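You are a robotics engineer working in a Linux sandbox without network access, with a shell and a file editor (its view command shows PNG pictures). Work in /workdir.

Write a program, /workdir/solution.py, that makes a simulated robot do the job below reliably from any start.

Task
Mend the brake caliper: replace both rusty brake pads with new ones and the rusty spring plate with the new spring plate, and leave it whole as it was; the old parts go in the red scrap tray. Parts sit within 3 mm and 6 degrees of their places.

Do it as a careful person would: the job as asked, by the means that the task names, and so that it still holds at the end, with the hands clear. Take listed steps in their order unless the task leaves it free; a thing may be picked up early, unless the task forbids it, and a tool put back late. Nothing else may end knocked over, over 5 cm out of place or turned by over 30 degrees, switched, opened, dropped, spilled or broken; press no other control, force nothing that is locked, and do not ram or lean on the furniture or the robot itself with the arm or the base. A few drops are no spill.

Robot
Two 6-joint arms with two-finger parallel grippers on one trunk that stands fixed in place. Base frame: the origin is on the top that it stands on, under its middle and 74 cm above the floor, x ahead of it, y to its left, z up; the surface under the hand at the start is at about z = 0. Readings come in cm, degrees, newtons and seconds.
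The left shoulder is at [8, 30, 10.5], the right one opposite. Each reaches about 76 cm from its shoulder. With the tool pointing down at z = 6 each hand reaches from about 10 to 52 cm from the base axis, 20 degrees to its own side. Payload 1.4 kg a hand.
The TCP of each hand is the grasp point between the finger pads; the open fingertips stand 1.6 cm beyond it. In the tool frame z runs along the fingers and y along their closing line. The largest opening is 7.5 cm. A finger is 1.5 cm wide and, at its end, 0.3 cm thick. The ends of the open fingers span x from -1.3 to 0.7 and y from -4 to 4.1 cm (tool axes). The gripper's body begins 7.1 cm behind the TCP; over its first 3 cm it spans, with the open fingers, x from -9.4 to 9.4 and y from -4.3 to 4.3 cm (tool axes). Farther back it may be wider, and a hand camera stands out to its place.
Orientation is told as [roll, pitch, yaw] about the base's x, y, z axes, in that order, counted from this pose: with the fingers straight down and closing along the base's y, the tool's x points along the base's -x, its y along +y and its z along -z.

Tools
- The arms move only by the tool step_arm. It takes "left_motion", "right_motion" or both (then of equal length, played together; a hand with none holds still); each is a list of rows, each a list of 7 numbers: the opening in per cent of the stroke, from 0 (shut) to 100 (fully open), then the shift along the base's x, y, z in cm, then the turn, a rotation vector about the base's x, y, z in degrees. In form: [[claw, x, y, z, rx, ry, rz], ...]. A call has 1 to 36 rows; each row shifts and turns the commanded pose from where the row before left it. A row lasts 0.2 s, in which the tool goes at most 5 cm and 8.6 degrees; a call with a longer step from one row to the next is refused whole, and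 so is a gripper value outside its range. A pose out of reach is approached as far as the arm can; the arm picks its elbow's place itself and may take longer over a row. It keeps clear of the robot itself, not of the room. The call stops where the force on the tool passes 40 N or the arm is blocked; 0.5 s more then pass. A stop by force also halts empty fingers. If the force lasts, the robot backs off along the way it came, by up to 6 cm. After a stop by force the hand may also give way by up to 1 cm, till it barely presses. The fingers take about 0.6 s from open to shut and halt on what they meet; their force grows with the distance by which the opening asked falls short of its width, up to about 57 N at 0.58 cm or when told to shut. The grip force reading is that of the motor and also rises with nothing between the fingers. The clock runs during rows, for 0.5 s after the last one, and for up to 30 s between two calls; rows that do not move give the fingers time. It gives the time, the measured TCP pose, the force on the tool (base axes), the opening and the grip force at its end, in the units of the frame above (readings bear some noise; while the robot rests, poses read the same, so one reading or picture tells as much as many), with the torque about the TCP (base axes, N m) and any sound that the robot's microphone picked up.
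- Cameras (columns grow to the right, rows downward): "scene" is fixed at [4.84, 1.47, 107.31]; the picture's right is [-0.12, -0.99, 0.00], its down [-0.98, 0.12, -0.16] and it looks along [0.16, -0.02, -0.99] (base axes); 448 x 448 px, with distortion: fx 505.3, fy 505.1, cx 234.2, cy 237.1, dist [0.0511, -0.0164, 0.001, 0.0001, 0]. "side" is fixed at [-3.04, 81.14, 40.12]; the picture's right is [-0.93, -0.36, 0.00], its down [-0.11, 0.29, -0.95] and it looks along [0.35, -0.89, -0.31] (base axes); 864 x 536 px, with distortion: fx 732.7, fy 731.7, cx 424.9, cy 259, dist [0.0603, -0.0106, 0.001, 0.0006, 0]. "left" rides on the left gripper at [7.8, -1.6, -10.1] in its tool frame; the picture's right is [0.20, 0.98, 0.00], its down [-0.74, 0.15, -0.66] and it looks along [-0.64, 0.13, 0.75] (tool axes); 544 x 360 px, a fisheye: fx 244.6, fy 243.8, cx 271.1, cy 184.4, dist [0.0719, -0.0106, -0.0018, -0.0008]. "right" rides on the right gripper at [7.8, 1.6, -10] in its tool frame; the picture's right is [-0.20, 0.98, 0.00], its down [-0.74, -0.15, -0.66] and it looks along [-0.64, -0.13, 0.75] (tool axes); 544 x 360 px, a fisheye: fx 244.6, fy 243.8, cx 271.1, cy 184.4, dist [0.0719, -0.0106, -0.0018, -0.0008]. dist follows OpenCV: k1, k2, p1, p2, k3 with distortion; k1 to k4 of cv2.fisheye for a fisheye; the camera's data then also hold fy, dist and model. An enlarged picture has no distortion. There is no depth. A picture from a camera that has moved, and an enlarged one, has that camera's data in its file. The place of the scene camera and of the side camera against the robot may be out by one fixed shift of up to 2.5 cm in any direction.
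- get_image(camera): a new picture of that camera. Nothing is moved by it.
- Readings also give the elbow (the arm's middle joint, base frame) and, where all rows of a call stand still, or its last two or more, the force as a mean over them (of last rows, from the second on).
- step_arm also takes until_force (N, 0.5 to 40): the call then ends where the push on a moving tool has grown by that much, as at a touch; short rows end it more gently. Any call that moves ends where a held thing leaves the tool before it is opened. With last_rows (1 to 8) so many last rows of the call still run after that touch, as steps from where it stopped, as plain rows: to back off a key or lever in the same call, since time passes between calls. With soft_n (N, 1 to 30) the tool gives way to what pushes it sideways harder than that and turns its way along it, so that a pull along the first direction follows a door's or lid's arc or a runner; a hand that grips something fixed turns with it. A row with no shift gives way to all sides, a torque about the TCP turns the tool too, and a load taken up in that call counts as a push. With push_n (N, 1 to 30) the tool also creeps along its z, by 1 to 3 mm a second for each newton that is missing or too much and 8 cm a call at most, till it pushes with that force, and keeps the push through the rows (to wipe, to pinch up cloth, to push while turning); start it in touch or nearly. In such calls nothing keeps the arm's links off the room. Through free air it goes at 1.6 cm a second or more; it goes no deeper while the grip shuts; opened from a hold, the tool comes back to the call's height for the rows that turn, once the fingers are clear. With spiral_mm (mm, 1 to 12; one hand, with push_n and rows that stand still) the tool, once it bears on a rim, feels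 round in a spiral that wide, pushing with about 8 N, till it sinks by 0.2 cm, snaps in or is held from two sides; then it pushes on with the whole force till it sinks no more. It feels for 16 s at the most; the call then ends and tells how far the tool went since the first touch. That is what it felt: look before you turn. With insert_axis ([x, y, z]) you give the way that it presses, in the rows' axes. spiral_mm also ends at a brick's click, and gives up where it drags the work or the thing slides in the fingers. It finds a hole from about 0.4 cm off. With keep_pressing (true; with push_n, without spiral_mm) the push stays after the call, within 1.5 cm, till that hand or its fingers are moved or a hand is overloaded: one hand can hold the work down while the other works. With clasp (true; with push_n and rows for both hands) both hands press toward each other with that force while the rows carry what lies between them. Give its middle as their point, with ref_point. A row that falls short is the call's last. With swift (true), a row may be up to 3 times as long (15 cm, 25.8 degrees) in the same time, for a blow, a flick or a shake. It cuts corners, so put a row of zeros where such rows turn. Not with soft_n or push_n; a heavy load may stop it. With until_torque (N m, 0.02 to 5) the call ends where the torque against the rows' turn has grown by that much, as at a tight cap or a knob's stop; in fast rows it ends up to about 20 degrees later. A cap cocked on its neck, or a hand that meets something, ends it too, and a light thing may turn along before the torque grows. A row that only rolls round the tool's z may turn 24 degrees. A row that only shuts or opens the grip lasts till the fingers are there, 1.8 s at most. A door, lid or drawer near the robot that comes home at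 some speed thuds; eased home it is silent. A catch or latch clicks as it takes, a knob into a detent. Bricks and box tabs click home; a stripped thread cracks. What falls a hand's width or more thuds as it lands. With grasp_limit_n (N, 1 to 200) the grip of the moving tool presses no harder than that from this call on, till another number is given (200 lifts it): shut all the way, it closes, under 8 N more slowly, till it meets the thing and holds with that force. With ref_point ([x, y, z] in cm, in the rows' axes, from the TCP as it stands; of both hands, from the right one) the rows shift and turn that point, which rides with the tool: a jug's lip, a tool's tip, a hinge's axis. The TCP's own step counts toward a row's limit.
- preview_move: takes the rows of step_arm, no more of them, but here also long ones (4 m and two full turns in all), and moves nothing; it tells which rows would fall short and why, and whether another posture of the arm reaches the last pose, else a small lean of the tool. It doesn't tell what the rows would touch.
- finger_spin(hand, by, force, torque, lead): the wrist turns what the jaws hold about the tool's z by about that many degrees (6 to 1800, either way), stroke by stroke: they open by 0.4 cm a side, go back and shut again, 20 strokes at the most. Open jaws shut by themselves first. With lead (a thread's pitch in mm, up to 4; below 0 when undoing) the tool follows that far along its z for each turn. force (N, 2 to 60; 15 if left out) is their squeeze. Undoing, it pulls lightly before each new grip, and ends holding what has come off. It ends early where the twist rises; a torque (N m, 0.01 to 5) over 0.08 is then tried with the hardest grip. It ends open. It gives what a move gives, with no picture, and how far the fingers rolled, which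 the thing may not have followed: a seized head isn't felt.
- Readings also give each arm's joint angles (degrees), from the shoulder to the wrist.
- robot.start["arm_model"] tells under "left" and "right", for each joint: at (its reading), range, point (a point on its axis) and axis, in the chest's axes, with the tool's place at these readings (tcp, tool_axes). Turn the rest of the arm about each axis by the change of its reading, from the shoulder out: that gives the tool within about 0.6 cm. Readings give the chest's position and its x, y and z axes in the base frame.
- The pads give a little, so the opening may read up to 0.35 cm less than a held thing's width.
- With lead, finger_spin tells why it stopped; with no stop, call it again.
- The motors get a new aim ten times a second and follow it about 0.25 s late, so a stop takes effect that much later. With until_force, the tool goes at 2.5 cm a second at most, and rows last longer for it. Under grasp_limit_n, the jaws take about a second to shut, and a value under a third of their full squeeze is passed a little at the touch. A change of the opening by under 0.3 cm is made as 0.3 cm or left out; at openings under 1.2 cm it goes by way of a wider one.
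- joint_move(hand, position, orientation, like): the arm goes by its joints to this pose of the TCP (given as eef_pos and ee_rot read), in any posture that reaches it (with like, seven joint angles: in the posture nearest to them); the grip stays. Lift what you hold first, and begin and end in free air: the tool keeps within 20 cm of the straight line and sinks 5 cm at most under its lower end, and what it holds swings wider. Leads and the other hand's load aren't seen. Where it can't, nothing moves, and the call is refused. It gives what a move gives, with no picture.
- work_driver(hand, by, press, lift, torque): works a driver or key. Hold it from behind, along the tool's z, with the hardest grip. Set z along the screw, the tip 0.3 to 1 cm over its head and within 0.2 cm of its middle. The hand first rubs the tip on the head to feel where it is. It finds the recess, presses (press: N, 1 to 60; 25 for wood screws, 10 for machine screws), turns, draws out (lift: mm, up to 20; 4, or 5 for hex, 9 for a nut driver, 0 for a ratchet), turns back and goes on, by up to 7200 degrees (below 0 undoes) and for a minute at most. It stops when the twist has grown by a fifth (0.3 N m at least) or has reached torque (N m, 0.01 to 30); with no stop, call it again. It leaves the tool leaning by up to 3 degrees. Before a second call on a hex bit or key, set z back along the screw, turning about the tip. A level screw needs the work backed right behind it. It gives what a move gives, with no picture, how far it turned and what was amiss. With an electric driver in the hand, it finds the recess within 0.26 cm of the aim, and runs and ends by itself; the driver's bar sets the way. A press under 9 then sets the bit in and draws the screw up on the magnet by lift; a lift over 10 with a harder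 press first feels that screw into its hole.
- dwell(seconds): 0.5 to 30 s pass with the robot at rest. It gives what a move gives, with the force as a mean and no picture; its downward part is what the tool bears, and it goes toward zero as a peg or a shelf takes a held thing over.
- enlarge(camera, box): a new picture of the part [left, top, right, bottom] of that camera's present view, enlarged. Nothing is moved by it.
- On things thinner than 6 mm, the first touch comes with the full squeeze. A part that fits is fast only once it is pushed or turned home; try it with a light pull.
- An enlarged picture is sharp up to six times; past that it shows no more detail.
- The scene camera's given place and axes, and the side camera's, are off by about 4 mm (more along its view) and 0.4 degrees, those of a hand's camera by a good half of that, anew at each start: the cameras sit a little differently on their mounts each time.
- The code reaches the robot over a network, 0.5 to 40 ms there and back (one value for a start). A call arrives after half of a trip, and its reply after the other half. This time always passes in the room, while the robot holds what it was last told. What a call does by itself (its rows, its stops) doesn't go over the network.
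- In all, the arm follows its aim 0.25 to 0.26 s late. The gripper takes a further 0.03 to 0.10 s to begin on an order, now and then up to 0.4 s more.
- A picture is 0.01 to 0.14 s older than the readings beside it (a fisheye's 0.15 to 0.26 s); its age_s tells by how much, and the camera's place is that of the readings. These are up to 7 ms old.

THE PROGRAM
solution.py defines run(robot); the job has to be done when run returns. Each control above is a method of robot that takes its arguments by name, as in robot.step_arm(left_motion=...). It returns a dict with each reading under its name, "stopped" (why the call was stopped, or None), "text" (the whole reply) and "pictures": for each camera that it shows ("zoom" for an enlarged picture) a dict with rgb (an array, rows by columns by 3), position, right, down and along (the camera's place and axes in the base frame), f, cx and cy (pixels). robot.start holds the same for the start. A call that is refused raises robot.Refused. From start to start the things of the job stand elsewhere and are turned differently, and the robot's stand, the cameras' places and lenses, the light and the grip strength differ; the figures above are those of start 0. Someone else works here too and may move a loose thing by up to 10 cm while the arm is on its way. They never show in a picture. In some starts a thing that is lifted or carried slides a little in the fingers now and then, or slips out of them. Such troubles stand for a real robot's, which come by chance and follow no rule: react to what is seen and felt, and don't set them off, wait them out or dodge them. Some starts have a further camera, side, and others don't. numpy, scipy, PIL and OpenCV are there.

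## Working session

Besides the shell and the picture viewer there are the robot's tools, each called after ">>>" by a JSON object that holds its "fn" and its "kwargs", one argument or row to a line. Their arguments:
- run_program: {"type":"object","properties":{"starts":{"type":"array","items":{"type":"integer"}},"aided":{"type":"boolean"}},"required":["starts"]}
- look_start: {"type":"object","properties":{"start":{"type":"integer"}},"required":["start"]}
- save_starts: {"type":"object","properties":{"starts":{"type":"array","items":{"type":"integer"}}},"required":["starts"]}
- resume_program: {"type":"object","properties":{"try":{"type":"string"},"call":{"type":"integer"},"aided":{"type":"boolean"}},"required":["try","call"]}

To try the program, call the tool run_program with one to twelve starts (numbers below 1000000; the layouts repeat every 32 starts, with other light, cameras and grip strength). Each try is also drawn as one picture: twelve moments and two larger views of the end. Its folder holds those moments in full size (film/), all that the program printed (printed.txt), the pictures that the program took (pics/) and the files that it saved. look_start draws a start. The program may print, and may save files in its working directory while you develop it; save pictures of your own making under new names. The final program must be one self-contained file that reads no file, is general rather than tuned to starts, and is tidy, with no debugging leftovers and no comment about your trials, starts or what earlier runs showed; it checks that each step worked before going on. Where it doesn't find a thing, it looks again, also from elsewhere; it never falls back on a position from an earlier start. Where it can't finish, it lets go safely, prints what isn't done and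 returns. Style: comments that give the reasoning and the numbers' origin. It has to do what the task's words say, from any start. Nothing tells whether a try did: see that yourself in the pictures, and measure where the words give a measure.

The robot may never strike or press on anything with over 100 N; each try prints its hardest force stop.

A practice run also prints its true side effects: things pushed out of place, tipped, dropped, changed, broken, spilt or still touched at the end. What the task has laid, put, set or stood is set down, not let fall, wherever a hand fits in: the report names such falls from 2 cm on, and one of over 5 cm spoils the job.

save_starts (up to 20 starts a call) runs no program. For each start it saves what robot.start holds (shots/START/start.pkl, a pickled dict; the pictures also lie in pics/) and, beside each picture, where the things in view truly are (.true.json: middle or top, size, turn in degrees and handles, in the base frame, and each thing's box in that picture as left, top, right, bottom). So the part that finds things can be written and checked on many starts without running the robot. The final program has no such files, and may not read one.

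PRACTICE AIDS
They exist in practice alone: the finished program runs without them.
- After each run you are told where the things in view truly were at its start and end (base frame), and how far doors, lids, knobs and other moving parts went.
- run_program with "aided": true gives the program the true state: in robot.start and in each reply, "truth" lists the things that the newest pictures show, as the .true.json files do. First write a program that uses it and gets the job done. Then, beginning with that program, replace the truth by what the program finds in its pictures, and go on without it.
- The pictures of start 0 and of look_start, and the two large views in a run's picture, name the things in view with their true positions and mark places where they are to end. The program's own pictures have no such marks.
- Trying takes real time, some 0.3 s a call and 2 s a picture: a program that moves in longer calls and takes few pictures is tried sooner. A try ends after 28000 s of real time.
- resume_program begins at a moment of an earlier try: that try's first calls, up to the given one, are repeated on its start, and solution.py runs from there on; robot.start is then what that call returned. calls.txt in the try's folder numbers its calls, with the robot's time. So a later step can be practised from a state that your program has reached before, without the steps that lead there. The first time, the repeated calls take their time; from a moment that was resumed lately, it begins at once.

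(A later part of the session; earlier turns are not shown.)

```bash
cd /workdir && cat src/i_*.py
```

```text
# ---------------------------------------------------------------------------
# Searching a picture
# ---------------------------------------------------------------------------

CELL = 0.5  # the bench is mapped in cells of this size, as far as the arms reach
GRID = np.stack(np.meshgrid(np.arange(0, 78, CELL), np.arange(-66, 66, CELL), indexing="ij"), -1)


def cell_of(p):
    index = np.clip((p[..., :2] - GRID[0, 0]) / CELL, 0, np.subtract(GRID.shape[:2], 1)).astype(int)
    return index[..., 0], index[..., 1]


def mean_over(values, size):
    return ndimage.uniform_filter(values.astype(np.float32), int(size / CELL), mode="constant")


class TopView:
    """What a picture shows at a height above each cell of the bench, where no known thing is in the way."""

    def __init__(self, pic, height, known):
        X = apply(inv(pic.T), np.dstack([GRID, np.full(GRID.shape[:2], height)]))
        uv, self.seen = pic.pixels(X), X[..., 2] > 1
        self.seen &= pic.inside(uv)
        self.seen[self.seen] = np.isinf(cast([(s, inv(pic.T) @ T) for s, T in known], unit(X[self.seen]))[0])
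        self.seen = ndimage.binary_erosion(self.seen, iterations=2)
        image = pic.features(1.0)
        slope = np.hypot(*(cv2.Sobel(image[..., 0], cv2.CV_32F, k, 1 - k) / 8 for k in (0, 1)))
        # The bench fills most of the view; it is grey and its blotches and shadows have soft edges.
        look, self.steep = sample(image, uv), -unit(X) @ pic.T[2, :3]
        if self.seen.any():
            look -= np.median(look[self.seen & (self.steep >= np.median(self.steep[self.seen]))], axis=0)
        self.hue, self.sharp = look[..., 1:], sample(cv2.dilate(slope, np.ones((3, 3))), uv) > 0.04
        self.grey = np.linalg.norm(self.hue, axis=-1) < 0.2
        self.bare = self.seen & self.grey & ~self.sharp & (np.abs(look[..., 0]) < 0.5)

    def clear(self):
        """The largest unbroken bare stretch that is seen from above; edges cut the floor and the leaflet off from it."""
        labels, _ = ndimage.label(self.bare & (self.steep > 0.6))
        return labels == 1 + np.bincount(labels.ravel(), minlength=2)[1:].argmax()

    def bareness(self, size):
        """The share of bare bench in what is seen of a square around each cell."""
        return mean_over(self.bare, size) / (mean_over(self.seen, size) + 0.02)

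    def seeds(self, colour, size):
        """Places, the likeliest first, where something of that colour and size stands on bare bench."""
        if colour == STEEL:
            match = self.sharp & self.grey
        else:  # shade takes much of a colour's strength, but leaves its hue
            hue = TINTS[colour, 1:]
            match = (unit(self.hue) @ unit(hue) > 0.93) & (self.hue @ hue > 0.35 * hue @ hue)
        amount, share = mean_over(mean_over(match * self.seen, size), size / 2), self.bareness(2 * size + 6)
        peaks = (amount == ndimage.maximum_filter(amount, int(1.5 * size / CELL))) & (amount > 0.03) & (share > 0.15)
        spots = GRID[peaks][np.argsort(-(amount * share ** 2)[peaks])]
        return [p for k, p in enumerate(spots) if k == 0 or cdist([p], spots[:k]).min() > size / 2]


def sweep(pic, shape, rests, turns, spot, others, slack, prior):
    """The best fit of a shape that rests in one of these poses, turned by up to 'turns', within 'slack' of a spot."""
    to_camera, options = inv(pic.T), []
    hiding = [(s, to_camera @ T) for s, T in others]
    for rest in rests:
        middle = np.r_[spot, apply(rest, shape.middle)[2]]
        scale = pic.f[0] / norm(middle - pic.T[:3, 3])
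        for yaw in np.arange(0, turns, 60 / shape.radius):  # a step moves the shape's rim by a centimetre
            T = flat(*spot, yaw) @ rest
            edges = Edges(pic, shape, to_camera @ T, hiding, 120)
            if len(edges.P) > 25:
                shift, score = edges.best_shift(pic, slack * scale, round(max(1.0, 0.2 * scale), 1))
                moved = pic.on_level(pic.project(middle) + shift, middle[2]) - middle
                options.append((-score, len(options), pose(moved) @ T))
    fits = [Fit(pic, shape, T, others, 0.5, doubt(prior, inv(T) @ pose(apply(T, shape.middle))))
            for _, _, T in sorted(options)[:5]]
    return max(fits, key=lambda fit: fit.score, default=None)


# ---------------------------------------------------------------------------
# Searching several pictures at once, for a part that may lie anyhow
# ---------------------------------------------------------------------------

def grown(mask, radius):
    return cv2.dilate(mask.astype(np.uint8), np.ones((2 * int(radius) + 1,) * 2, np.uint8)) > 0


class Clues:
    """What each pixel says, from -1 to 1, for a material being there that the known things do not explain.

    Only what is above the cells of 'ground' counts; against the clutter beyond them, only colours do.
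    """

    def __init__(self, pic, known, spot, ground):
        self.pic, self.known, self.scale = pic, known, pic.f[0] / norm(spot - pic.T[:3, 3])
        uv = np.stack(np.meshgrid(np.arange(pic.w), np.arange(pic.h)), -1)
        rays, (h, w) = pic.rays(uv[::2, ::2]), uv.shape[:2]
        depth, stuff, _ = cast([(shape, inv(pic.T) @ T) for shape, T in known], rays.reshape(-1, 3))
        depth, stuff, steep = (a.reshape(rays.shape[:2]).repeat(2, 0).repeat(2, 1)[:h, :w]
                               for a in (depth, stuff, -rays @ pic.T[2, :3]))
        bench, inside = np.isinf(depth), pic.inside(uv) & (steep > 0.3)
        backed = ground[cell_of(pic.on_level(uv, 0))] | ~bench
        inside &= backed | ground[cell_of(pic.on_level(uv, PAD_HEIGHT))]
        self.depth = np.minimum(depth, pic.T[2, 3] / np.maximum(steep, 0.3)) * inside
        image = pic.features(max(0.7, 0.03 * self.scale))
        plain = image[bench & inside & backed]
        look = image - (np.median(plain, axis=0) if len(plain) > 3000 else TINTS[GREY])
        light, hue = look[..., 0], look[..., 1:]
        # How far each pixel's hue is from each material's, in shade or in light; and from those expected near it.
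        own = TINTS[:, 1:]
        strength = np.clip(hue @ own.T / ((own ** 2).sum(1) + 1e-6), 0.78, 1.3)
        off = np.linalg.norm(hue[:, :, None] - strength[..., None] * own, axis=-1).transpose(2, 0, 1)
        near = np.array([grown(stuff == k, 1 + 0.25 * self.scale) for k in range(len(TINTS))])
        self.says = np.clip((np.where(near, off, 0.3).min(0) - off) / 0.12, -1, 1).astype(np.float32)
        # Steel has the bench's hue, but stands out from it in small bright and dark patches.
        size = 2 * int(1.5 * self.scale) + 1
        even = cv2.medianBlur(np.clip(128 + 60 * light, 0, 255).astype(np.uint8), size) / 60 - 128 / 60
        stands_out = np.clip(np.abs(light - even) / 0.1 - 1, -0.7, 1)
        self.says[STEEL] = np.minimum(self.says[STEEL] + stands_out * ~grown(~bench, 0.25 * self.scale), 1)
        self.says[BLACK] = np.minimum(np.clip((-light - 0.5) / 0.25, -1, 1), ~near[BLACK])
        self.says = np.clip(self.says, -1, 1) * inside
        self.says[[GREY, STEEL, BLACK]] *= backed

    def maps(self, blur):
        return np.array([cv2.GaussianBlur(says, (0, 0), blur * self.scale) for says in self.says])

    def weigh(self, maps, skin, R, p):
        """For many poses at once: what the pixels say that a part's faces would cover."""
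        (P, normals, stuff), pic = skin, self.pic
        R, p = (pic.T[:3, :3].T @ R).astype(np.float32), apply(inv(pic.T), p).astype(np.float32)
        X, normals = P @ R.transpose(0, 2, 1) + p[:, None], normals @ R.transpose(0, 2, 1)
        far = np.linalg.norm(X, axis=-1)
        u, v = np.clip(np.round(pic.pixels(X)), 0, (pic.w - 1, pic.h - 1)).astype(int).transpose(2, 0, 1)
        facing = np.maximum(-(normals * X).sum(-1) / far, 0)
        return (facing * (far < self.depth[v, u] + 0.3) * maps[stuff, v, u]).mean(1)

    def guesses(self, skin, R):
        """Places for a part at each turn R: one of its points on a pixel of its material, not far off the surface there."""
        P, _, stuff = skin
        k, found = CHANCE.integers(len(P), size=len(R)), np.full((len(R), 3), np.inf)
        for material in set(stuff):
            (v, u), chosen = np.nonzero(self.says[material] > 0.6), stuff[k] == material
            if len(u):
                i = CHANCE.integers(len(u), size=chosen.sum())
                far = self.depth[v[i], u[i]] - CHANCE.exponential(2.0, len(i))
                found[chosen] = apply(self.pic.T, self.pic.rays(np.c_[u[i], v[i]]) * far[:, None])
        return found - (R @ P[k, :, None])[..., 0]


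def unlike(order, R, p, apart, count):
    """The first poses in that order that lie apart from all before them; a turn counts at a radius of 3 cm."""
    marks, kept = np.c_[p, 2 * R.reshape(-1, 9)], []
    for k in order:
        if not kept or np.linalg.norm(marks[kept] - marks[k], axis=1).min() > apart:
            kept.append(k)
            if len(kept) == count:
                break
    return kept


class Hunt:
    """The search for a part's pose in the clues of several pictures."""

    def __init__(self, looks, part):
        self.looks, self.part, self.middle, self.maps = looks, part, pose(part.shape.middle), {}
        P, normals, stuff = part.shape.skin(260)
        self.skin = (P - part.shape.middle).astype(np.float32), normals.astype(np.float32), stuff

    def weigh(self, R, p, blur):
        """How well the colours suit the part at these turns and middles; about 0.2 where all of them do."""
        if blur not in self.maps:
            self.maps[blur] = [look.maps(blur) for look in self.looks]
        says = [look.weigh(maps, self.skin, R, p) for look, maps in zip(self.looks, self.maps[blur])]
        sunk = np.maximum(-(R[:, 2] @ self.skin[0].T + p[:, 2:]).min(1) - 0.2, 0)  # into the bench
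        return np.mean(says, 0) - 0.05 * sunk

    def by_colour(self, spot, reach):
        """Poses within reach of a spot that suit the colours, the best first.

        Many guesses are shaken at random, ever more finely, and the worse ones dropped as they go.
        """
        rests, count = np.array(self.part.rests)[:, :3, :3], 12000 * len(self.looks)
        R = Rotation.from_quat(CHANCE.normal(size=(count, 4))).as_matrix()
        level = Rotation.from_rotvec(np.outer(CHANCE.uniform(0, 2 * np.pi, count // 2), UP)).as_matrix()
        R[::2] = level @ CHANCE.choice(rests, count // 2)
        p = np.vstack([look.guesses(self.skin, some) for look, some in zip(self.looks, np.split(R, len(self.looks)))])
        keep = CHANCE.permutation(np.flatnonzero(np.linalg.norm(p[:, :2] - spot[:2], axis=1) < reach))[:8000]
        if not len(keep):
            return []
        R, p = R[keep], p[keep]
        for blur, survivors, shakes in [(0.5, 500, 12), (0.3, 150, 25), (0.15, 50, 40), (0.07, 20, 50)]:
            score = self.weigh(R, p, blur)
            keep = unlike(np.argsort(-score), R, p, 1.5 if survivors < 200 else 0.8, survivors)
            R, p, score = R[keep], p[keep], score[keep]
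            for _ in range(shakes):
                step = CHANCE.normal(size=(2, len(p), 3)) * CHANCE.exponential(blur, (2, len(p), 1))
                R2, p2 = Rotation.from_rotvec(step[0] / 3).as_matrix() @ R, p + step[1]
                new = self.weigh(R2, p2, blur)
                better = new > score
                R[better], p[better], score[better] = R2[better], p2[better], new[better]
        return [pose(p[k], R[k]) @ inv(self.middle) for k in unlike(np.argsort(-score), R, p, 1.5, 8)]

    def by_edges(self, T):
        """The share of the part's edges that the pictures show, and its pose, after fits to all of them in turn."""
        spread, fits = doubt([0.5] * 3 + [8] * 3, self.middle), []
        sway = doubt([0.12] * 3 + [0.4] * 3, self.middle)  # by which the arm's calibration errs from view to view
        for slack, look in itertools.product((0.7, 0.3), self.looks):
            fits.append(Fit(look.pic, self.part.shape, T, look.known, slack, spread + sway))
            T, spread = fits[-1].T, fits[-1].spread
        # Some edges suit by chance, so a pose that shows only a few counts for less.
        last = fits[-len(self.looks):]
        return sum(fit.score * fit.count for fit in last) / (sum(fit.count for fit in last) + 40), T

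    def by_both(self, guess):
        """Any straight edge suits a part of the outline, so a pose that was searched for needs the colours too."""
        score, T = self.by_edges(guess)
        colour = self.weigh(T[None, :3, :3], (T @ self.middle)[None, :3, 3], 0.07)[0]
        return score * np.interp(colour, (-0.03, 0.08), (0.35, 1)), T

    def best(self, spot, likely):
        """The score and pose of the best fit: at one of the likely poses, or anyhow near a spot."""
        shape, hunted = self.part.shape, self.by_colour(spot, 10)
        found = [self.by_edges(T) for T in likely] + [self.by_both(T) for T in hunted]
        for look, p in zip(self.looks, [apply(T, shape.middle) for T in hunted[:1]] + [spot]):
            if max(score for score, _ in found) < 0.5:
                fit = sweep(look.pic, shape, self.part.rests, 360, p[:2], look.known, 5, [1, 1, 0.5, 3, 3, 6])
                found += [self.by_both(fit.T)] if fit else []
        # A fit often ends beside the right pose, or with the part the wrong way round.
        for k in range(60):
            found.sort(key=lambda f: -f[0])
            if found[0][0] > 0.5 and k > 5:
                break
            over = turn(*90 * CHANCE.integers(1, 4) * CHANCE.choice(np.eye(3))) if k % 2 else np.eye(4)
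            shaken = twist(CHANCE.normal(size=6) * np.r_[0.15 * (shape.high - shape.low), 7, 7, 7]) @ over
            found.append(self.by_both(found[k // 2 % 3][1] @ self.middle @ shaken @ inv(self.middle)))
        return max(found, key=lambda f: f[0])


# ---------------------------------------------------------------------------
# Looking
# ---------------------------------------------------------------------------

# Where an arm looks over the bench from: its bearing, and how far the camera is turned, both toward the other arm.
LOOKOUTS = [(-20, 80), (55, -80), (25, 0), (10, 80), (20, -80), (65, 0), (-20, 0), (50, 80), (-40, -80)]
SEEN_AT = {YELLOW: 5, BLUE: 4, RED: 2, RUST: 1, STEEL: 1}  # about the height of what shows a thing's colour
SEEN = 0.3  # a right fit has 0.4 to 0.7 of its edges in the picture, a wrong one up to about 0.25


class Eyes:
    """An arm with its camera, the fixed cameras, and what they have shown of the things on the bench."""

    def __init__(self, robot, side, bench):
        self.arm, self.bench, self.things, self.caliper = Arm(robot, side), bench, bench.things, bench.caliper
        self.plan = Planner(self.arm, self.things)
        self.stands = [Stand(robot, name) for name in ("scene", "side") if name in robot.start["pictures"]]
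        self.bare = np.zeros(GRID.shape[:2], bool)  # where the bench was seen to be free

    def lookout(self, bearing, spin):
        """A pose near the arm's foot that is higher than all things on the bench."""
        inward = -np.sign(self.arm.real.base[1])
        return flat(*self.arm.real.base[:2], inward * bearing) @ tool((22, 0, 28), 0, 32) @ turn(z=-inward * spin)

    def park(self):
        self.plan.go(self.lookout(-52, 0))

    def around(self, *sought):
        """All else that may show in a picture."""
        if self.plan.held:
            self.plan.held.put(self.arm.T @ self.plan.grip)
        others = [(t.shape, t.T) for t in self.things if t not in sought and t.T is not None]
        return others + hand_shapes(self.arm.T, self.arm.width)

    def own(self, camera):
        """What of the robot may show to a camera."""
        return self.plan.fixed + ([] if camera is self.arm else [(arm_shape(self.arm), np.eye(4))])

    def picture(self, thing, margin=0.0):
        self.around()
        box = block(GREY, *zip(thing.shape.low - margin, thing.shape.high + margin))[0][1]
        return self.arm.picture(apply(thing.T, box if margin else thing.shape.corners))

    def fit(self, pic, thing, slack, prior, guess=None):
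        return Fit(pic, thing.shape, thing.T if guess is None else guess, self.around(thing), slack, prior)

    def sweep_at(self, camera, thing, spot, slack):
        """The fit of a thing, with what sits in it, that rests any way near a spot; None if it is not there."""
        riders = [t for t in self.things if t.carrier is thing]
        shape = Shape(thing.shape.solids + sum((placed(t.shape.solids, t.offset) for t in riders), []))
        reach = (slack + 0.8 * shape.radius) * np.array([-1, 1])
        pic = camera.picture(block(GREY, spot[0] + reach, spot[1] + reach, (0, shape.high[2]))[0][1])
        prior = [1, 1, 0.3, 0.6, 0.6, 6] if camera.aligned else [2, 2, 1.5, 3, 3, 6]
        turns = 360 if riders or isinstance(thing, Part) else 180
        fit = sweep(pic, shape, thing.rests, turns, spot, self.around(thing, *riders) + self.own(camera), slack, prior)
        # Of the many poses tried, some suit by chance, and the more so the fewer edges they have in view.
        if fit and fit.score > SEEN - 0.02 + 2 / np.sqrt(fit.count + 1) and norm(apply(fit.T, shape.middle)[:2] - spot) < 2 * slack:
            return fit
        return None

    # -- things whose places are nearly known

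    def sight_caliper(self, slack=0.25):
        """Set the arm's calibration right by a look at the caliper; gives the picture if that worked."""
        caliper, guess = self.caliper, self.caliper.T
        if slack > 2:
            rough = self.sweep_at(self.arm, caliper, guess[:2, 3], 2 * slack)
            guess = min((rough.T @ M for M in caliper.twins), key=lambda T: norm(gap(T, caliper.T)[3:])) if rough else guess
        pic = self.picture(caliper, slack if slack > 1 else 0)
        fit = self.fit(pic, caliper, min(slack, 1.5), doubt([slack] * 3 + [3 * slack] * 3, move(z=6)), guess)
        if fit.score < SEEN or fit.count < 200 or not self.arm.learn(pic, fit, True):
            return None
        change = flat(*self.arm.error[MARK]) @ inv(caliper.T)
        for thing in self.things:
            if thing.carrier is None and thing.T is not None:
                thing.put(change @ thing.T)
        return pic

    def sight(self, thing, slack):
        """Set right the place of a thing that rests on something level; tells whether it is there."""
        pic = self.picture(thing, slack) if thing.shape.radius < 15 else self.arm.picture()
        fit = self.fit(pic, thing, slack, doubt([slack, slack, 0.15, 0.5, 0.5, 8], inv(thing.T) @ pose(thing.middle())))
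        there = fit.score > SEEN and fit.count > 40
        if there:
            thing.put(fit.T, thing.carrier)
        return there

    def sight_held(self):
        """Set right how the held part lies in the fingers, between which it can slide and swivel."""
        part, pinch = self.plan.held, move(z=1.0)
        prior = doubt([0.3, 0.03, 0.3, 0.2, 5, 0.2], inv(self.plan.grip) @ pinch)
        for margin, swivel, enough in ((0.5, 24, SEEN), (4, 96, SEEN + 0.1)):
            pic, fits = self.picture(part, margin), []
            for angle in sorted(range(-swivel, swivel + 1, 8), key=abs):
                guess = self.arm.T @ pinch @ turn(y=angle) @ inv(pinch) @ self.plan.grip
                fits.append(self.fit(pic, part, 0.6 if fits or margin > 1 else 0.25, prior, guess))
                if fits[0].score > 0.55:
                    break
            fit = max(fits, key=lambda f: f.score * (f.count > 40))
            if fit.score > enough:
                self.plan.grip = inv(self.arm.T) @ fit.T
                self.arm.burden = part.weight, apply(self.plan.grip, part.shape.middle)
                return

    # -- things whose places are not known

    def views(self):
        """The cameras to search with, in turn; the arm moves on before each of its views."""
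        self.park()
        yield from self.stands
        for lookout in LOOKOUTS:
            if self.plan.reaches(self.lookout(*lookout)):
                yield self.arm

    def spot(self, camera, pic, thing):
        """Whether a wide picture shows a thing. It must stand on bare bench, as the leaflet has drawings of it."""
        size, before = 1.1 * thing.shape.radius, thing.T
        thing.put(None)
        for seed in TopView(pic, SEEN_AT[thing.colour], self.around() + self.own(camera)).seeds(thing.colour, size)[:3]:
            fit = self.sweep_at(camera, thing, seed, 2 + 0.45 * size)
            if fit and pic.inside(pic.project(apply(fit.T, thing.points))).mean() > 0.8:
                thing.put(fit.T)
                if TopView(pic, 0, self.around() + self.own(camera)).bareness(2 * size + 2)[cell_of(thing.middle())] > 0.3:
                    return True
                thing.put(None)
        thing.put(before)
        return False

    def examine(self, thing):
        """Set right from nearby the place of a thing that was seen from afar."""
        T = self.plan.vantage(thing.middle(), 20)
        fit = T is not None and self.plan.reaches(T) and self.sweep_at(self.arm, thing, thing.middle()[:2], 3)
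        if fit:
            thing.put(fit.T)

    def seek(self, *things, least=1):
        """Find things on the bench, in view after view, and note on the way where the bench is bare."""
        missing = list(things)
        for count, camera in enumerate(self.views(), 1):
            pic = camera.picture()
            missing = [thing for thing in missing if not self.spot(camera, pic, thing)]
            if camera.aligned:
                self.bare |= TopView(pic, 0, self.around() + self.own(camera)).clear()
            if count >= least and not missing:
                break
        if missing:
            raise Trouble("not found: " + ", ".join(thing.name for thing in missing))
        for thing in things if self.arm.aligned else ():
            self.examine(thing)

    # -- parts that have fallen or been moved

    def ground(self):
        """The cells where a part can have come to lie: the bare bench, the things on it and the gaps between."""
        cells, level = self.bare.copy(), np.dstack([GRID, np.zeros(GRID.shape[:2])])
        for thing in (self.caliper, self.bench.tray, self.bench.holder):
            cells |= thing.spans(level)
        spread = ndimage.distance_transform_edt(~cells) < 8 / CELL
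        return ndimage.distance_transform_edt(spread) > 8 / CELL

    def viewpoints(self, target, away):
        """Poses from which to see a place: from above, then from sides as far apart as can be had."""
        # Beyond the ground stands the leaflet, which rises by 1.4 cm a cm to a height of 26 cm.
        clutter = np.minimum(1.5 * CELL * ndimage.distance_transform_edt(~self.ground()), 28)
        poses = [self.plan.facing(target, away + more, spin, out, aside) for more in (0, 5, -5) for out in (8, 20, 32, 44)
                 for spin in (0, 45, -45, 90, -90) for aside in (0, 15, -15, 30, -30)]
        poses = [T for T in poses if T is not None and all(
            (P[:, 2] > clutter[cell_of(P)]).all() for P in [apply(T, hand_points(STROKE))])]
        sights = unit([target - (T @ self.arm.eye)[:3, 3] for T in poses])
        apart = np.full(len(poses), 0.6)  # radians; more gives no better depth, and more is hidden
        while poses and apart.max() > 0.1:
            k = np.argmax(apart - 0.4 * sights[:, 2] * (apart > 0.1))
            yield poses[k]
            apart = np.minimum(apart, np.linalg.norm(sights - sights[k], axis=1))

    def looks(self, part, spot, close):
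        """Clues to a part from pictures of a place from three sides, close ones or wide ones."""
        # What has fallen may stand on top of the caliper.
        spot = np.r_[spot[:2], np.interp(norm(spot[:2] - self.caliper.T[:2, 3]), (6, 16), (8, 2))]
        looks, box = [], spot + block(GREY, (-7, 7), (-7, 7), (-2, 3))[0][1]
        for _ in itertools.islice(filter(self.plan.reaches, self.viewpoints(spot, 15 if close else 23)), 3):
            for thing in () if looks else self.things:  # it may have knocked its neighbours aside
                if thing.carrier is None and thing not in (part, self.caliper) and norm(thing.middle() - spot) < 20:
                    self.sight(thing, 1.5)
            looks.append(Clues(self.arm.picture(box if close else None), self.around(part), spot, self.ground()))
        return looks

    def leads(self, part):
        """Places where a part may be: where it has been of late, and what catches the eye near there."""
        spots = [apply(T, part.shape.middle) for T in (part.T, *reversed(part.trail))]
        spot, ground, size = spots[0], self.ground(), 1.1 * part.shape.radius

        def noticed(looks):
            hunted = [apply(T, part.shape.middle) for T in Hunt(looks, part).by_colour(spot, 26)] if looks else []
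            seeds = [p for look in looks for p in TopView(look.pic, 1, look.known).seeds(part.colour, size)]
            seeds = [p for p in seeds if norm(p - spot[:2]) < 30 and ground[cell_of(p)]]
            return hunted[:1] + seeds[:2] + hunted[1:len(looks) ** 2]

        yield spot
        yield from noticed(self.looks(part, spot, False))
        yield from spots[1:]
        for camera in self.views():
            yield from noticed([Clues(camera.picture(), self.around(part) + self.own(camera), spot, ground)])

    def find(self, part):
        """The pose of a part, however it lies."""
        searched = []
        likely = [part.T, *part.trail, *(self.caliper.T @ part.seat @ pose(shift) for shift in part.shifts())]
        for spot in self.leads(part):
            if all(norm(spot[:2] - p) > 4 for p in searched):
                searched.append(spot[:2])
                looks = self.looks(part, spot, True)
                score, T = Hunt(looks, part).best(spot, likely) if len(looks) > 1 else (0, None)
                if score > SEEN + 0.1:
                    return T
        raise Trouble(f"the {part.name} was not found")

    # -- calibration

    def calibrate(self):
        """Learn the errors of the arm and the fixed cameras from views of the caliper, and where the pins' heads are."""
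        views = [(18, 0, 22, 0), (15, -50, 25, 15), (13, -95, 28, 0), (13, -40, 45, -15), (13, 40, 45, 15),
                 (13, 95, 28, 0), (13, 50, 25, -20), (11, 0, 15, 0), (12, 0, 25, 30), (12, 0, 25, -30)]
        caliper, good, heads = self.caliper, 0, np.zeros(2)
        self.arm.error[MARK] = *caliper.T[:2, 3], yaw_of(caliper.T)
        caliper.put(flat(*self.arm.error[MARK]))
        for view in views:
            T = self.plan.vantage(apply(caliper.T, (0, 0, 5)), *view)
            if T is not None:
                self.plan.go(T)
                pic = self.sight_caliper([3, 1.5, 1.5, 1.2, 0.6][min(good, 4)])
                good += pic is not None
                for k, M in enumerate(caliper.twins if pic else []):
                    others = [(caliper.shape, caliper.T), *hand_shapes(self.arm.T, self.arm.width)]
                    fit = Fit(pic, HEADS, caliper.T @ M, others, 0.1, doubt([0.05] * 3 + [0.2] * 3))
                    heads[k] += (fit.score - SEEN) * fit.count
        if good < 6:
            raise Trouble("the arm could not be calibrated on the caliper")
        self.arm.error[MARK][2] += 180 * heads.argmax()
        caliper.put(flat(*self.arm.error[MARK]))
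        self.arm.aligned = True
        self.park()
        for stand in self.stands:
            fit = self.sweep_at(stand, caliper, caliper.T[:2, 3], 6)
            stand.aligned = fit is not None
            if stand.aligned:
                stand.shift = pose(apply(caliper.T, (0, 0, 5)) - apply(fit.T, (0, 0, 5)))
        self.stands = [stand for stand in self.stands if stand.aligned]
```

```bash
cd /workdir && cat dev/state.py && cat dev/lib.py | head -80 && ls runs/028_start30 | head -80 && tail -20 runs/028_start30/log.txt
```

```text
# ---- development only: the job's state as a file
import pickle, types
class _P(pickle.Pickler):
    def persistent_id(s,o):
        if type(o).__name__ in('_Counted','Mock'): return 'robot'
        if isinstance(o,Shape):
            for n in 'CALIPER HOLDER TRAY PIN OLD_PAD NEW_PAD OLD_SPRING NEW_SPRING PALM FOOT POLE'.split():
                if globals()[n] is o: return n
        if isinstance(o,type) and globals().get(o.__name__) is o: return o.__name__
    def reducer_override(s,o):
        if isinstance(o,Picture) and o.rgb is not None:
            c=copy.copy(o); c.rgb=None; c._features={}; return c.__reduce_ex__(2)
        return NotImplemented
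def dump_state(job,f): _P(open(f,'wb'),2).dump(job)
def load_state(f,robot=None):
    u=pickle.Unpickler(open(f,'rb')); u.persistent_load=lambda n: robot if n=='robot' else globals()[n]; return u.load()
import glob,pickle,sys,time,json,os
from PIL import Image
for _f in sorted(glob.glob('/workdir/src/*.py')): exec(compile(open(_f).read(),_f,'exec'))
np.set_printoptions(precision=2,suppress=True,linewidth=170)
def draw(pic,shape,T,others=(),scale=1,img=None,count=2500,col=(0,255,0)):
    e=Edges(pic,shape,T,others,count)
    im=cv2.resize(pic.rgb,None,fx=scale,fy=scale,interpolation=cv2.INTER_CUBIC) if img is None else img
    for u in (e.uv+.5)*scale-.5: im[int(round(u[1])),int(round(u[0]))]=col
    return im
def mont(ims,cols,out='/workdir/dev/m.png'):
    w=max(i.shape[1] for i in ims);h=max(i.shape[0] for i in ims)
    W=np.zeros((h*((len(ims)+cols-1)//cols),w*cols,3),np.uint8)
    for j,i in enumerate(ims): W[(j//cols)*h:(j//cols)*h+i.shape[0],(j%cols)*w:(j%cols)*w+i.shape[1]]=i
    Image.fromarray(W).save(out)
def true_pose(truth,name,k=0):
    t=[x for x in truth if x['name']==name][k]
    return flat(t['centre'][0],t['centre'][1],t['yaw'])
def all_truth(k):
    tr={}
    for f in sorted(glob.glob(f'/workdir/shots/{k}/pics/*.true.json')):
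        for x in json.load(open(f))['things']: tr[x['name']]=x
    return tr
DBG=dict(calls=0); log=lambda *a:None
def loadfit(f):
    d=pickle.load(open(f,'rb')); p=Picture.__new__(Picture); p.__dict__=d['pic']
    if p.rgb.ndim<3: p.rgb=cv2.imdecode(p.rgb,1)
    d['pic']=p; d['shape']=eval(d['shape']); d['others']=[(eval(n),M) for n,M in d['others'] if n]; return d
def loadview(f):
    d=pickle.load(open(f,'rb')); p=Picture.__new__(Picture); p.__dict__=d['pic']; p.rgb=cv2.imdecode(p.rgb,1); return p,[(eval(n),M) for n,M in d['others'] if n]
def loadlooks(f):
    d=pickle.load(open(f,'rb')); out=[]
    for p,known in d['pics']:
        pic=Picture.__new__(Picture); pic.__dict__=p; pic.rgb=cv2.imdecode(pic.rgb,1)
        out.append((pic,[(eval(n),M) for n,M in known if n]))
    d['views']=out; b=Bench(); d['thing']=[t for t in b.things if t.name==d['part']][0]; return d
L041_PIN.jpg
L041_PIN.pkl
L043_PIN.jpg
L043_PIN.pkl
L045_PIN.jpg
L045_PIN.pkl
L047_PIN.jpg
L047_PIN.pkl
L049_PIN.jpg
L049_PIN.pkl
L051_PIN.jpg
L051_PIN.pkl
L053_PIN.jpg
L053_PIN.pkl
calls.txt
f001_view.jpg
f001_view.pkl
f002_CALIPER.jpg
f002_CALIPER.pkl
f003_CALIPER.jpg
f003_CALIPER.pkl
f004_CALIPER.jpg
f004_CALIPER.pkl
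f005_view.jpg
f005_view.pkl
f006_CALIPER.jpg
f006_CALIPER.pkl
f007_CALIPER.jpg
f007_CALIPER.pkl
f008_CALIPER.jpg
f008_CALIPER.pkl
f009_CALIPER.jpg
f009_CALIPER.pkl
f010_CALIPER.jpg
f010_CALIPER.pkl
f011_CALIPER.jpg
f011_CALIPER.pkl
f012_CALIPER.jpg
f012_CALIPER.pkl
f013_CALIPER.jpg
f013_CALIPER.pkl
f014_CALIPER.jpg
f014_CALIPER.pkl
f015_CALIPER.jpg
f015_CALIPER.pkl
f016_CALIPER.jpg
f016_CALIPER.pkl
f017_CALIPER.jpg
f017_CALIPER.pkl
f018_CALIPER.jpg
f018_CALIPER.pkl
f019_CALIPER.jpg
f019_CALIPER.pkl
f020_CALIPER.jpg
f020_CALIPER.pkl
f021_CALIPER.jpg
f021_CALIPER.pkl
f022_view.jpg
f022_view.pkl
f023_TRAY.jpg
f023_TRAY.pkl
f024_HOLDER.jpg
f024_HOLDER.pkl
f025_NEW_SPRING.jpg
f025_NEW_SPRING.pkl
f026_NEW_SPRING.jpg
f026_NEW_SPRING.pkl
f027_NEW_SPRING.jpg
f027_NEW_SPRING.pkl
f028_view.jpg
f028_view.pkl
f029_NEW_SPRING.jpg
f029_NEW_SPRING.pkl
f030_view.jpg
f030_view.pkl
f031_view.jpg
f031_view.pkl
f032_view.jpg
f032_view.pkl
f033_view.jpg
     agree 0.62 [41.72 15.82  0.65] up [ 0.03 -0.94 -0.33] apart 1.10 5s
  -> [('pin', [41.6, 12.7, 0.6], -92)] [[-1.6, -2.7, -0.8]]
===== remove_pin pin #163 489s
===== pick pin  #163 489s
TROUBLE there is no room to reach the pin @pick,handhold,handhold,first #163
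===== withdraw #163 489s
===== relocate pin #163 489s
    reaches   travel T [-13.67   6.98  17.42] e [ 0.02 -0.01  0.07] [ 0.1 -0.2 -0.3] f [ 0. -3. -1.] w 1.51  #164
  f052_HOLDER sight 0.67 535 [-0.02  0.02 -0.02  0.07  0.02 -0.04]
    reaches   travel T [-6.33  7.81 13.24] e [ 0.04 -0.1  -0.07] [-0.2 -0.  -0.1] f [-5. -6. -3.] w 1.51  #168
    reaches   travel T [-13.68   7.02  17.32] e [ 0.    0.03 -0.03] [0.2 0.3 0.1] f [3. 6. 3.] w 1.51  #171
  L053_PIN close [41.72 15.82  0.48] 3 truth [([41.7, 15.2, 0.5], 180.0, 87), ([35.3, 6.1, 8.4], -90.0, 90)]
     agree 0.62 [41.7  15.82  0.74] up [0.01 0.07 1.  ] apart 1.10 4s
  -> [('pin', [41.6, 12.7, 0.6], -91)] [[-1.6, -2.7, -0.8]]
===== remove_pin pin #173 516s
===== pick pin  #173 516s
TROUBLE there is no room to reach the pin @pick,handhold,handhold,first #173
===== stand_back #173 516s
===== withdraw #173 516s
    reaches   travel T [-40.24 -11.47  28.04] e [-0.03 -0.13  0.04] [-0.1 -0.   0.3] f [ 1. -0. -4.] w 1.51  #174
```

```bash
cd /workdir && cat dev/dbg.py dev/drop.py dev/mock.py dev/mk.sh dev/rec.sh
```

```text
# ---- development only: overlays of all fits, and a log
import os, pickle, time, sys, traceback
from PIL import Image
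np.set_printoptions(precision=2,suppress=True,linewidth=200)
DBG=dict(n=0,calls=0,job=None,f=None,who=('','',0),pics=True,t0=time.time())
_NAMES={id(globals()[n]):n for n in 'CALIPER HOLDER TRAY PIN OLD_PAD NEW_PAD OLD_SPRING NEW_SPRING PALM'.split()}
_NAMES.update({id(FINGERS[0]):'FINGERS[0]',id(FINGERS[1]):'FINGERS[1]'})
def log(*a):
    with open('log.txt','a') as f: print(*a,file=f)
def overlay(pic,shape,T,others=(),name='',img=None,col=(0,255,0)):
    e=Edges(pic,shape,inv(pic.T)@T,[(s,inv(pic.T)@M) for s,M in others],1200)
    im=pic.rgb.copy() if img is None else img
    for u in e.uv: im[int(round(u[1])),int(round(u[0]))]=col
    return im
def packpic(pic):
    p=dict(pic.__dict__); p['_features']={}; p['rgb']=cv2.imencode('.jpg',pic.rgb,[1,97])[1]; return p
def savefit(pic,shape,f,others,guess=None,tag='f',name=None,**kw):
    DBG['n']+=1; name=name or _NAMES.get(id(shape),"x"); n=f'{tag}{DBG["n"]:03d}_{name}'
    im=overlay(pic,shape,f.T,others) if f else pic.rgb.copy()
    if f: cv2.putText(im,f'{n} {f.score:.2f} {f.count}',(4,14),0,.5,(255,0,255),1)
    Image.fromarray(im).save(n+'.jpg',quality=85)
    pickle.dump(dict(pic=packpic(pic),shape=name,T=f and f.T,guess=guess,others=[(_NAMES.get(id(s)),M) for s,M in others],**kw),open(n+'.pkl','wb'))
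    return n
_fit=Eyes.fit
def fit(self,pic,thing,slack,prior,guess=None):
    f=_fit(self,pic,thing,slack,prior,guess); g=thing.T if guess is None else guess
    if pic is DBG.get('lastfit') and f.score<=DBG['best']+.005: return f
    DBG['lastfit'],DBG['best']=pic,f.score
    n=savefit(pic,thing.shape,f,self.around(thing),g,slack=slack,prior=prior,tool=self.arm.T,width=self.arm.width)
    log(' ',n,sys._getframe(1).f_code.co_name,'%.2f'%f.score,f.count,gap(np.eye(4),inv(g)@f.T)); return f
Eyes.fit=fit
_sweep=sweep
def sweep(pic,shape,rests,turns,spot,others,slack,prior):
    t=time.time(); f=_sweep(pic,shape,rests,turns,spot,others,slack,prior); L=sys._getframe(1).f_locals
    if 'thing' not in L: return f
    n=savefit(pic,shape,f,others,tag='f',name=_NAMES[id(L['thing'].shape)],spot=spot,slack=slack,prior=prior)
    log(' ',n,'SWEEP',getattr(L['camera'],'name','hand'),np.array(spot),*(('%.2f'%f.score,f.count,f.T[:3,3],'yaw %.0f tilt %.0f'%(yaw_of(f.T),tilt_of(f.T))) if f else ()),'%.1fs'%(time.time()-t)); return f
_TopView=TopView.__init__
def _tv(self,pic,height,known):
    _TopView(self,pic,height,known)
    if pic is not DBG.get('last'):
        DBG['last']=pic; n=savefit(pic,None,None,known,name='view'); log(' ',n)
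TopView.__init__=_tv
_bn=TopView.bareness
def _bareness(self,size):
    r=_bn(self,size); L=sys._getframe(1).f_locals
    if 'fit' in L: log('     bareness %.2f'%r[cell_of(L['thing'].middle())])
    return r
TopView.bareness=_bareness
_take=Arm.take
def take(self,reply):
    _take(self,reply)
    if reply is self.robot.start: return
    for l in reply.get('text','').split('\n'):
        k=l.split(':')[0]
        if not (k.startswith(('left_','right_','left joints','right joints','clock','chest','picture')) or not l.strip()) and 'camera' not in l: log('   >>',l[:260])
Arm.take=take
_play=Arm.play
def play(self,path,rest=0,effort=np.zeros(6)):
    k=1+(sys._getframe(1).f_code.co_name=='sail'); who,who2,F=sys._getframe(k).f_code.co_name,sys._getframe(k+1).f_code.co_name,sys._getframe(k).f_locals.get('force')
    try: _play(self,path,rest,effort)
    finally:
        j=DBG['job']
        if j is not None and self is j.arm and j.caliper.T is not None:
            C=j.caliper.T; R=C[:3,:3]; d=gap(self.real.forward(path[-1]),self.T); ex=''
            if who=='bear': ex='F %.1f'%norm(F)
            p=apply(inv(C),(self.T@j.plan.grip if j.plan.held else self.T)[:3,3])
            log('   ',who2[:9].ljust(9),who[:6].ljust(6),'H' if j.plan.held else 'T',p,'e',d[:3]@R,np.round(d[3:]@R,1),'f',np.round(self.force@R),'w',self.width,ex,'#%d'%DBG['calls'])
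Arm.play=play
_learn=Arm.learn
def learn(self,pic,fit,m):
    ok=_learn(self,pic,fit,m)
    if not ok: log('  REJECTED')
    return ok
Arm.learn=learn
def _trouble(self,*a):
    Exception.__init__(self,*a); m='TROUBLE %s @%s #%d'%(a[0],','.join(x.name for x in traceback.extract_stack()[-5:-1]),DBG['calls']); log(m); print(m)
Trouble.__init__=_trouble
def _wrap(name):
    f=getattr(Job,name)
    def g(self,*a,**k):
        if name=='calibrate': DBG['job']=self
        log('=====',name,*[getattr(x,'name','') for x in a],'#%d'%DBG['calls'],'%.0fs'%(time.time()-DBG['t0']))
        r=f(self,*a,**k)
        if name in('seek','calibrate','relocate'): log('  ->',[(t.name,t.T[:3,3].round(1).tolist(),round(yaw_of(t.T))) for t in (a or [self.caliper]) if t.T is not None],[s.shift[:3,3].round(1).tolist() for s in self.stands])
        return r
    setattr(Job,name,g)
for _n in 'calibrate seek remove_pin scrap fit_pad fit_spring fit_pin withdraw relocate lay_down pick stand_back'.split(): _wrap(_n)
class _Counted:
    def __init__(s,r): s.r=r; s.start=r.start; s.Refused=r.Refused
    def __getattr__(s,n):
        f=getattr(s.r,n)
        def g(**k):
            DBG['calls']+=1; r=f(**k)
            if r.get('truth'): DBG['truth']=r['truth']
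            return r
        return g
_run=run
def run(robot): DBG['t0']=time.time(); _run(_Counted(robot))
_persist=Job.persist
def persist(self,step,part,*a):
    try: dump_state(self,'state_%03d.pkl'%DBG['calls'])
    except Exception as e: log('no state',repr(e))
    return _persist(self,step,part,*a)
Job.persist=persist

_sh=Eyes.sight_held
def sight_held(self):
    g=self.plan.grip@np.eye(4); _sh(self); P=move(z=1.)
    log('  grip change',gap(np.eye(4),inv(P)@self.plan.grip@inv(g)@P) if not np.allclose(g,self.plan.grip) else 'NOT SEEN')
Eyes.sight_held=sight_held
def truth_of(part):
    t=DBG.get('truth') or []; t=t['things'] if isinstance(t,dict) else t
    n={'pin':'pad pin','rusty pad':'rusty brake pad','new pad':'new blue brake pad'}.get(part.name,part.name)
    return [(x['centre'],x.get('yaw'),x.get('tilt')) for x in t if x['name']==n and 'centre' in x]
_looks=Eyes.looks
def looks(self,part,spot,close):
    t=time.time(); L=_looks(self,part,spot,close); DBG['n']+=1; n='L%03d_%s'%(DBG['n'],_NAMES[id(part.shape)]); DBG['L']=n,L; DBG['ag']=[]
    pickle.dump(dict(pics=[(packpic(l.pic),[(_NAMES.get(id(s)),M) for s,M in l.known]) for l in L],spot=spot,close=close,part=part.name,T=part.T,seat=self.seat(part),truth=truth_of(part)),open(n+'.pkl','wb'))
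    if L and not close: Image.fromarray(np.hstack([l.pic.rgb for l in L])).save(n+'.jpg',quality=80)
    log(' ',n,'close' if close else 'wide',spot,len(L),'truth',truth_of(part)); return L
Eyes.looks=looks
_best=Hunt.best
def best(self,spot,likely):
    t=time.time(); s,T2=_best(self,spot,likely); L,shape=self.looks,self.part.shape
    im=np.hstack([overlay(l.pic,shape,T2,l.known) for l in L]); cv2.putText(im,'%s %.2f'%(DBG['L'][0],s),(4,16),0,.6,(255,0,255),1); Image.fromarray(im).save(DBG['L'][0]+'.jpg',quality=85)
    d=unit([spot[:2].tolist()+[2]-l.pic.T[:3,3] if 0 else np.r_[spot[:2],2]-l.pic.T[:3,3] for l in L])
    log('     agree %.2f'%s,apply(T2,shape.middle),'up',T2[2,:3],'apart %.2f'%cdist(d,d).max(),'%.0fs'%(time.time()-t))
    return s,T2
Hunt.best=best
_hh=Hand.handhold
def handhold(self,part,wanted):
    t=time.time(); T,g=_hh(self,part,wanted); G=T@g.T
    log('  hold','wanted' if any(g is w for w in wanted) else 'makeshift',g.thickness,'tip',apply(g.T,(0,0,TIP)),'dir',g.T[:3,2],'world dir',G[:3,2],'x',G[:3,0],'%.0fs'%(time.time()-t)); return T,g
Hand.handhold=handhold

# ---- development only: a test rig that lets go of the part once in each step, to exercise the recovery
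DROP=dict(left=None,rng=None,origin=None)
_persist2=Job.persist
def persist(self,step,part,*a):
    if DROP['rng'] is None: DROP['rng']=np.random.default_rng(int(self.arm.lens.rgb.sum()))
    n={'remove_pin':32,'scrap':32,'fit_pad':45,'fit_spring':50,'fit_pin':55}[step.__name__ if step.__name__!='g' else [k for k in('remove_pin','scrap','fit_pad','fit_spring','fit_pin') if getattr(Job,k) is step][0]]
    DROP.update(left=int(DROP['rng'].uniform(0,n)),origin=part.middle())
    return _persist2(self,step,part,*a)
Job.persist=persist
_send=Arm.send
def send(self,steps):
    j=DBG['job']
    if j is None or not self.burden[0] or DROP['left'] is None or (len(steps)<4 and norm(apply(j.held_pose(),j.plan.held.shape.middle)-DROP['origin'])<5): return _send(self,steps)
    k=DROP['left']
    if k>=len(steps): DROP['left']-=len(steps); return _send(self,steps)
    DROP['left']=None; log('  DROP',j.plan.held.name,'#%d'%DBG['calls']); print('DROP',j.plan.held.name,'#%d'%DBG['calls'])
    for d in reversed(steps[k+3:]): self.aim=nudge(self.aim,-d)
    f=self.robot.step_arm; key=self.side+'_motion'; rows=[[0.,*map(float,d)] for d in steps[:k+3]]+[[0.]*7]*3
    for r in (k,k+1): rows[r]=[100*(self.width+.9)/STROKE]+rows[r][1:]
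    while rows:
        cut=len(rows)%36 or 36; reply=f(**{key:rows[:cut]}); rows=rows[cut:]; self.take(reply)
        if reply['stopped']: self.aim,self.effort=read_pose(reply,self.side),np.zeros(6); break
    self.rested=False
    raise Trouble('test drop')
Arm.send=send
exec(open('/workdir/dev/lib.py').read())
import traceback
from scipy.spatial.transform import Rotation
class Mock:
    class Refused(Exception): pass
    def __init__(s,k):
        s.start=pickle.load(open(f'/workdir/shots/{k}/start.pkl','rb')); s.T={h:read_pose(s.start,h) for h in('left','right')}; s.w=7.5; s.path=[]; s.rows=0; s.calls=0; s.thick=None; s.ch={h:Chain(s.start,h) for h in s.T}; s.q={h:s.ch[h].home for h in s.T}
    def reply(s):
        r=dict(stopped=None,text='')
        for h,T in s.T.items(): r.update({h+'_eef_pos':T[:3,3],h+'_ee_rot':Rotation.from_matrix(T[:3,:3]@DOWN).as_euler('xyz',degrees=True),h+'_finger_gap':s.w,h+'_ft_force':[0,0,0],h+'_joint angles':np.insert(s.q[h],2,0)})
        return r
    def step_arm(s,**k):
        s.calls+=1
        for h in s.T:
            for r in k.get(h+'_motion',[]): s.T[h]=nudge(s.T[h],np.array(r[1:])); s.w=max(r[0]*.075,s.thick or 0); s.path.append((h,s.T[h],M['step'])); s.rows+=1; s.q[h]=s.ch[h].solve(s.T[h],s.q[h])[0]
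        return s.reply()
LAG=LAG*0; YIELD=YIELD*0; FLEX=FLEX*0
M=dict(step='begin')
def _drive(self,R,point,way,length): self.glide(pose(way*max(length-.5,0))@self.T); return 10
Arm.drive=_drive; Arm.bend=lambda s,q,e:np.zeros(6); Arm.bear=lambda *a:None
for n in('sight_caliper','sight','sight_held','sight_lodged'): setattr(Job,n,lambda *a:True)
_co=Job.close_on
def co(s,t,g,w): s.arm.robot.thick=g.thickness-.1; _co(s,t,g,w)
Job.close_on=co
def box(x):
    a,b,c=x['size']
    if x['name']=='leaflet': return Shape(placed(plate(GREY,(-21,21),[(-9.7,0),(9.7,0),(9.7,26.5)]),np.eye(4))),flat(*x['centre'][:2],x['yaw'])
    return Shape(block(GREY,(-a/2,a/2),(-b/2,b/2),(0,c))),flat(*x['centre'][:2],x['yaw'])
def seek(s,*things,least=1):
    tr=list(M['tr'].values()); C=true_pose(tr,'rusty spring plate')
    for t in things: t.put({'caliper':C,'tray':C@move(31.5,3.5)}[t.name] if t.name in('caliper','tray') else M.get(t.name,true_pose(tr,t.name)@turn(z=180*int(os.environ.get('TW',0)))))
    P=np.c_[GRID.reshape(-1,2),np.full(GRID.size//2,.2)]; d=np.full(len(P),9.)
    for sh,T in list(M['ob'].values())+[(t.shape,t.T) for t in s.things if t.T is not None]+s.plan.fixed: d=np.minimum(d,sh.distance(apply(inv(T),P)))
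    s.bare=(d>1).reshape(GRID.shape[:2])
    if least>1:
        for l in LOOKOUTS[:least]: s.plan.go(s.lookout(*l))
Job.seek=seek
def calibrate(s):
    M['job']=s
    for view in [(18, 0, 22, 0), (15, -50, 25, 15), (13, -95, 28, 0), (13, -40, 45, -15), (13, 40, 45, 15),(13, 95, 28, 0), (13, 50, 25, -20), (11, 0, 15, 0), (12, 0, 25, 30), (12, 0, 25, -30)]:
        T=s.plan.vantage(apply(s.caliper.T,(0,0,5)),*view)
        if T is not None: s.plan.go(T)
    s.park()
Job.calibrate=calibrate
def persist(s,step,part):
    M['step']=n=step.__name__; t1=time.time()
    try: step(s,part)
    except Trouble as e:
        M['out'].append(f'{n}:{e} @'+','.join(f'{x.name}:{x.lineno}' for x in traceback.extract_tb(e.__traceback__)[1:4])); s.plan.held=None; s.arm.burden=(0,np.zeros(3)); part.put(None); s.arm.travel([s.plan.raised(s.arm.q,20)],5)
    if n=='scrap' and part.T is not None: M['out'].append('%s'%np.round(part.offset[:2,3]).astype(int).tolist())
    if time.time()-t1>12: M['out'].append(f'{n} slow {time.time()-t1:.0f}')
Job.persist=persist
_sd=Job.set_down
def sd(s,place,end,carrier=None):
    if carrier: pass
    elif s.plan.held.shape is not PIN: M['out'].append('regrasp '+s.plan.held.name)
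    else: M['out'].append('pin%s'%np.round(place[:2,3]).astype(int).tolist())
    _sd(s,place,end,carrier)
Job.set_down=sd
def mock(k):
    r=Mock(k); tr=M['tr']=all_truth(k); t0=time.time(); out=M['out']=[]; M['step']='begin'
    ob=M['ob']={n:box(tr[n]) for n in ['leaflet','caliper cleaner aerosol','pad paste tub','caliper brush'] if n in tr}
    import io
    with contextlib.redirect_stdout(io.StringIO()) as o: run(r)
    if 'mended' not in o.getvalue(): out.append(o.getvalue()[:60])
    q={}; ch={h:Chain(r.start,h) for h in r.T}
    for h,T,n in r.path:
        q[h]=ch[h].solve(T,q.get(h))[0]; Tt,jt,ax=ch[h].walk(q[h]); P=np.vstack([apply(T,np.vstack([PALM_POINTS,*FINGER_POINTS])),jt[3:5]]); rad=np.r_[np.zeros(len(P)-2),4.5,4.5]
        for on,o in ob.items():
            d=distance(P,[o],3,rad)
            if d<3: out.append(f'{n} near {on[:11]} {d:.1f}')
    seen={}
    for o in out: key=o.rsplit(' ',1)[0] if 'near' in o else o; seen[key]=min(seen.get(key,o),o,key=lambda v:float(v.rsplit(' ',1)[1]) if 'near' in v else 0)
    print(k,'%.0fs'%(time.time()-t0),r.calls,r.rows,list(seen.values()),flush=True)
if __name__=='__main__':
    for k in map(int,sys.argv[1:]): mock(k)
#!/bin/bash
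cd /workdir; cat "$@" > solution.py; python3 -m py_compile solution.py
#!/bin/bash
# the recovery lines of a log
grep -E "=====|DROP|TROUBLE|agree|  L[0-9]|  hold|NOT SEEN|>>" /workdir/runs/$1/log.txt | grep -v -E "===== (withdraw|relocate)|test drop|has left the hand|>> (truth|true)" | awk '/agree/{a=$0;next}{if(a)print a;a="";print}' | sed 's/np.float64//g' | cut -c1-${2:-190}
```

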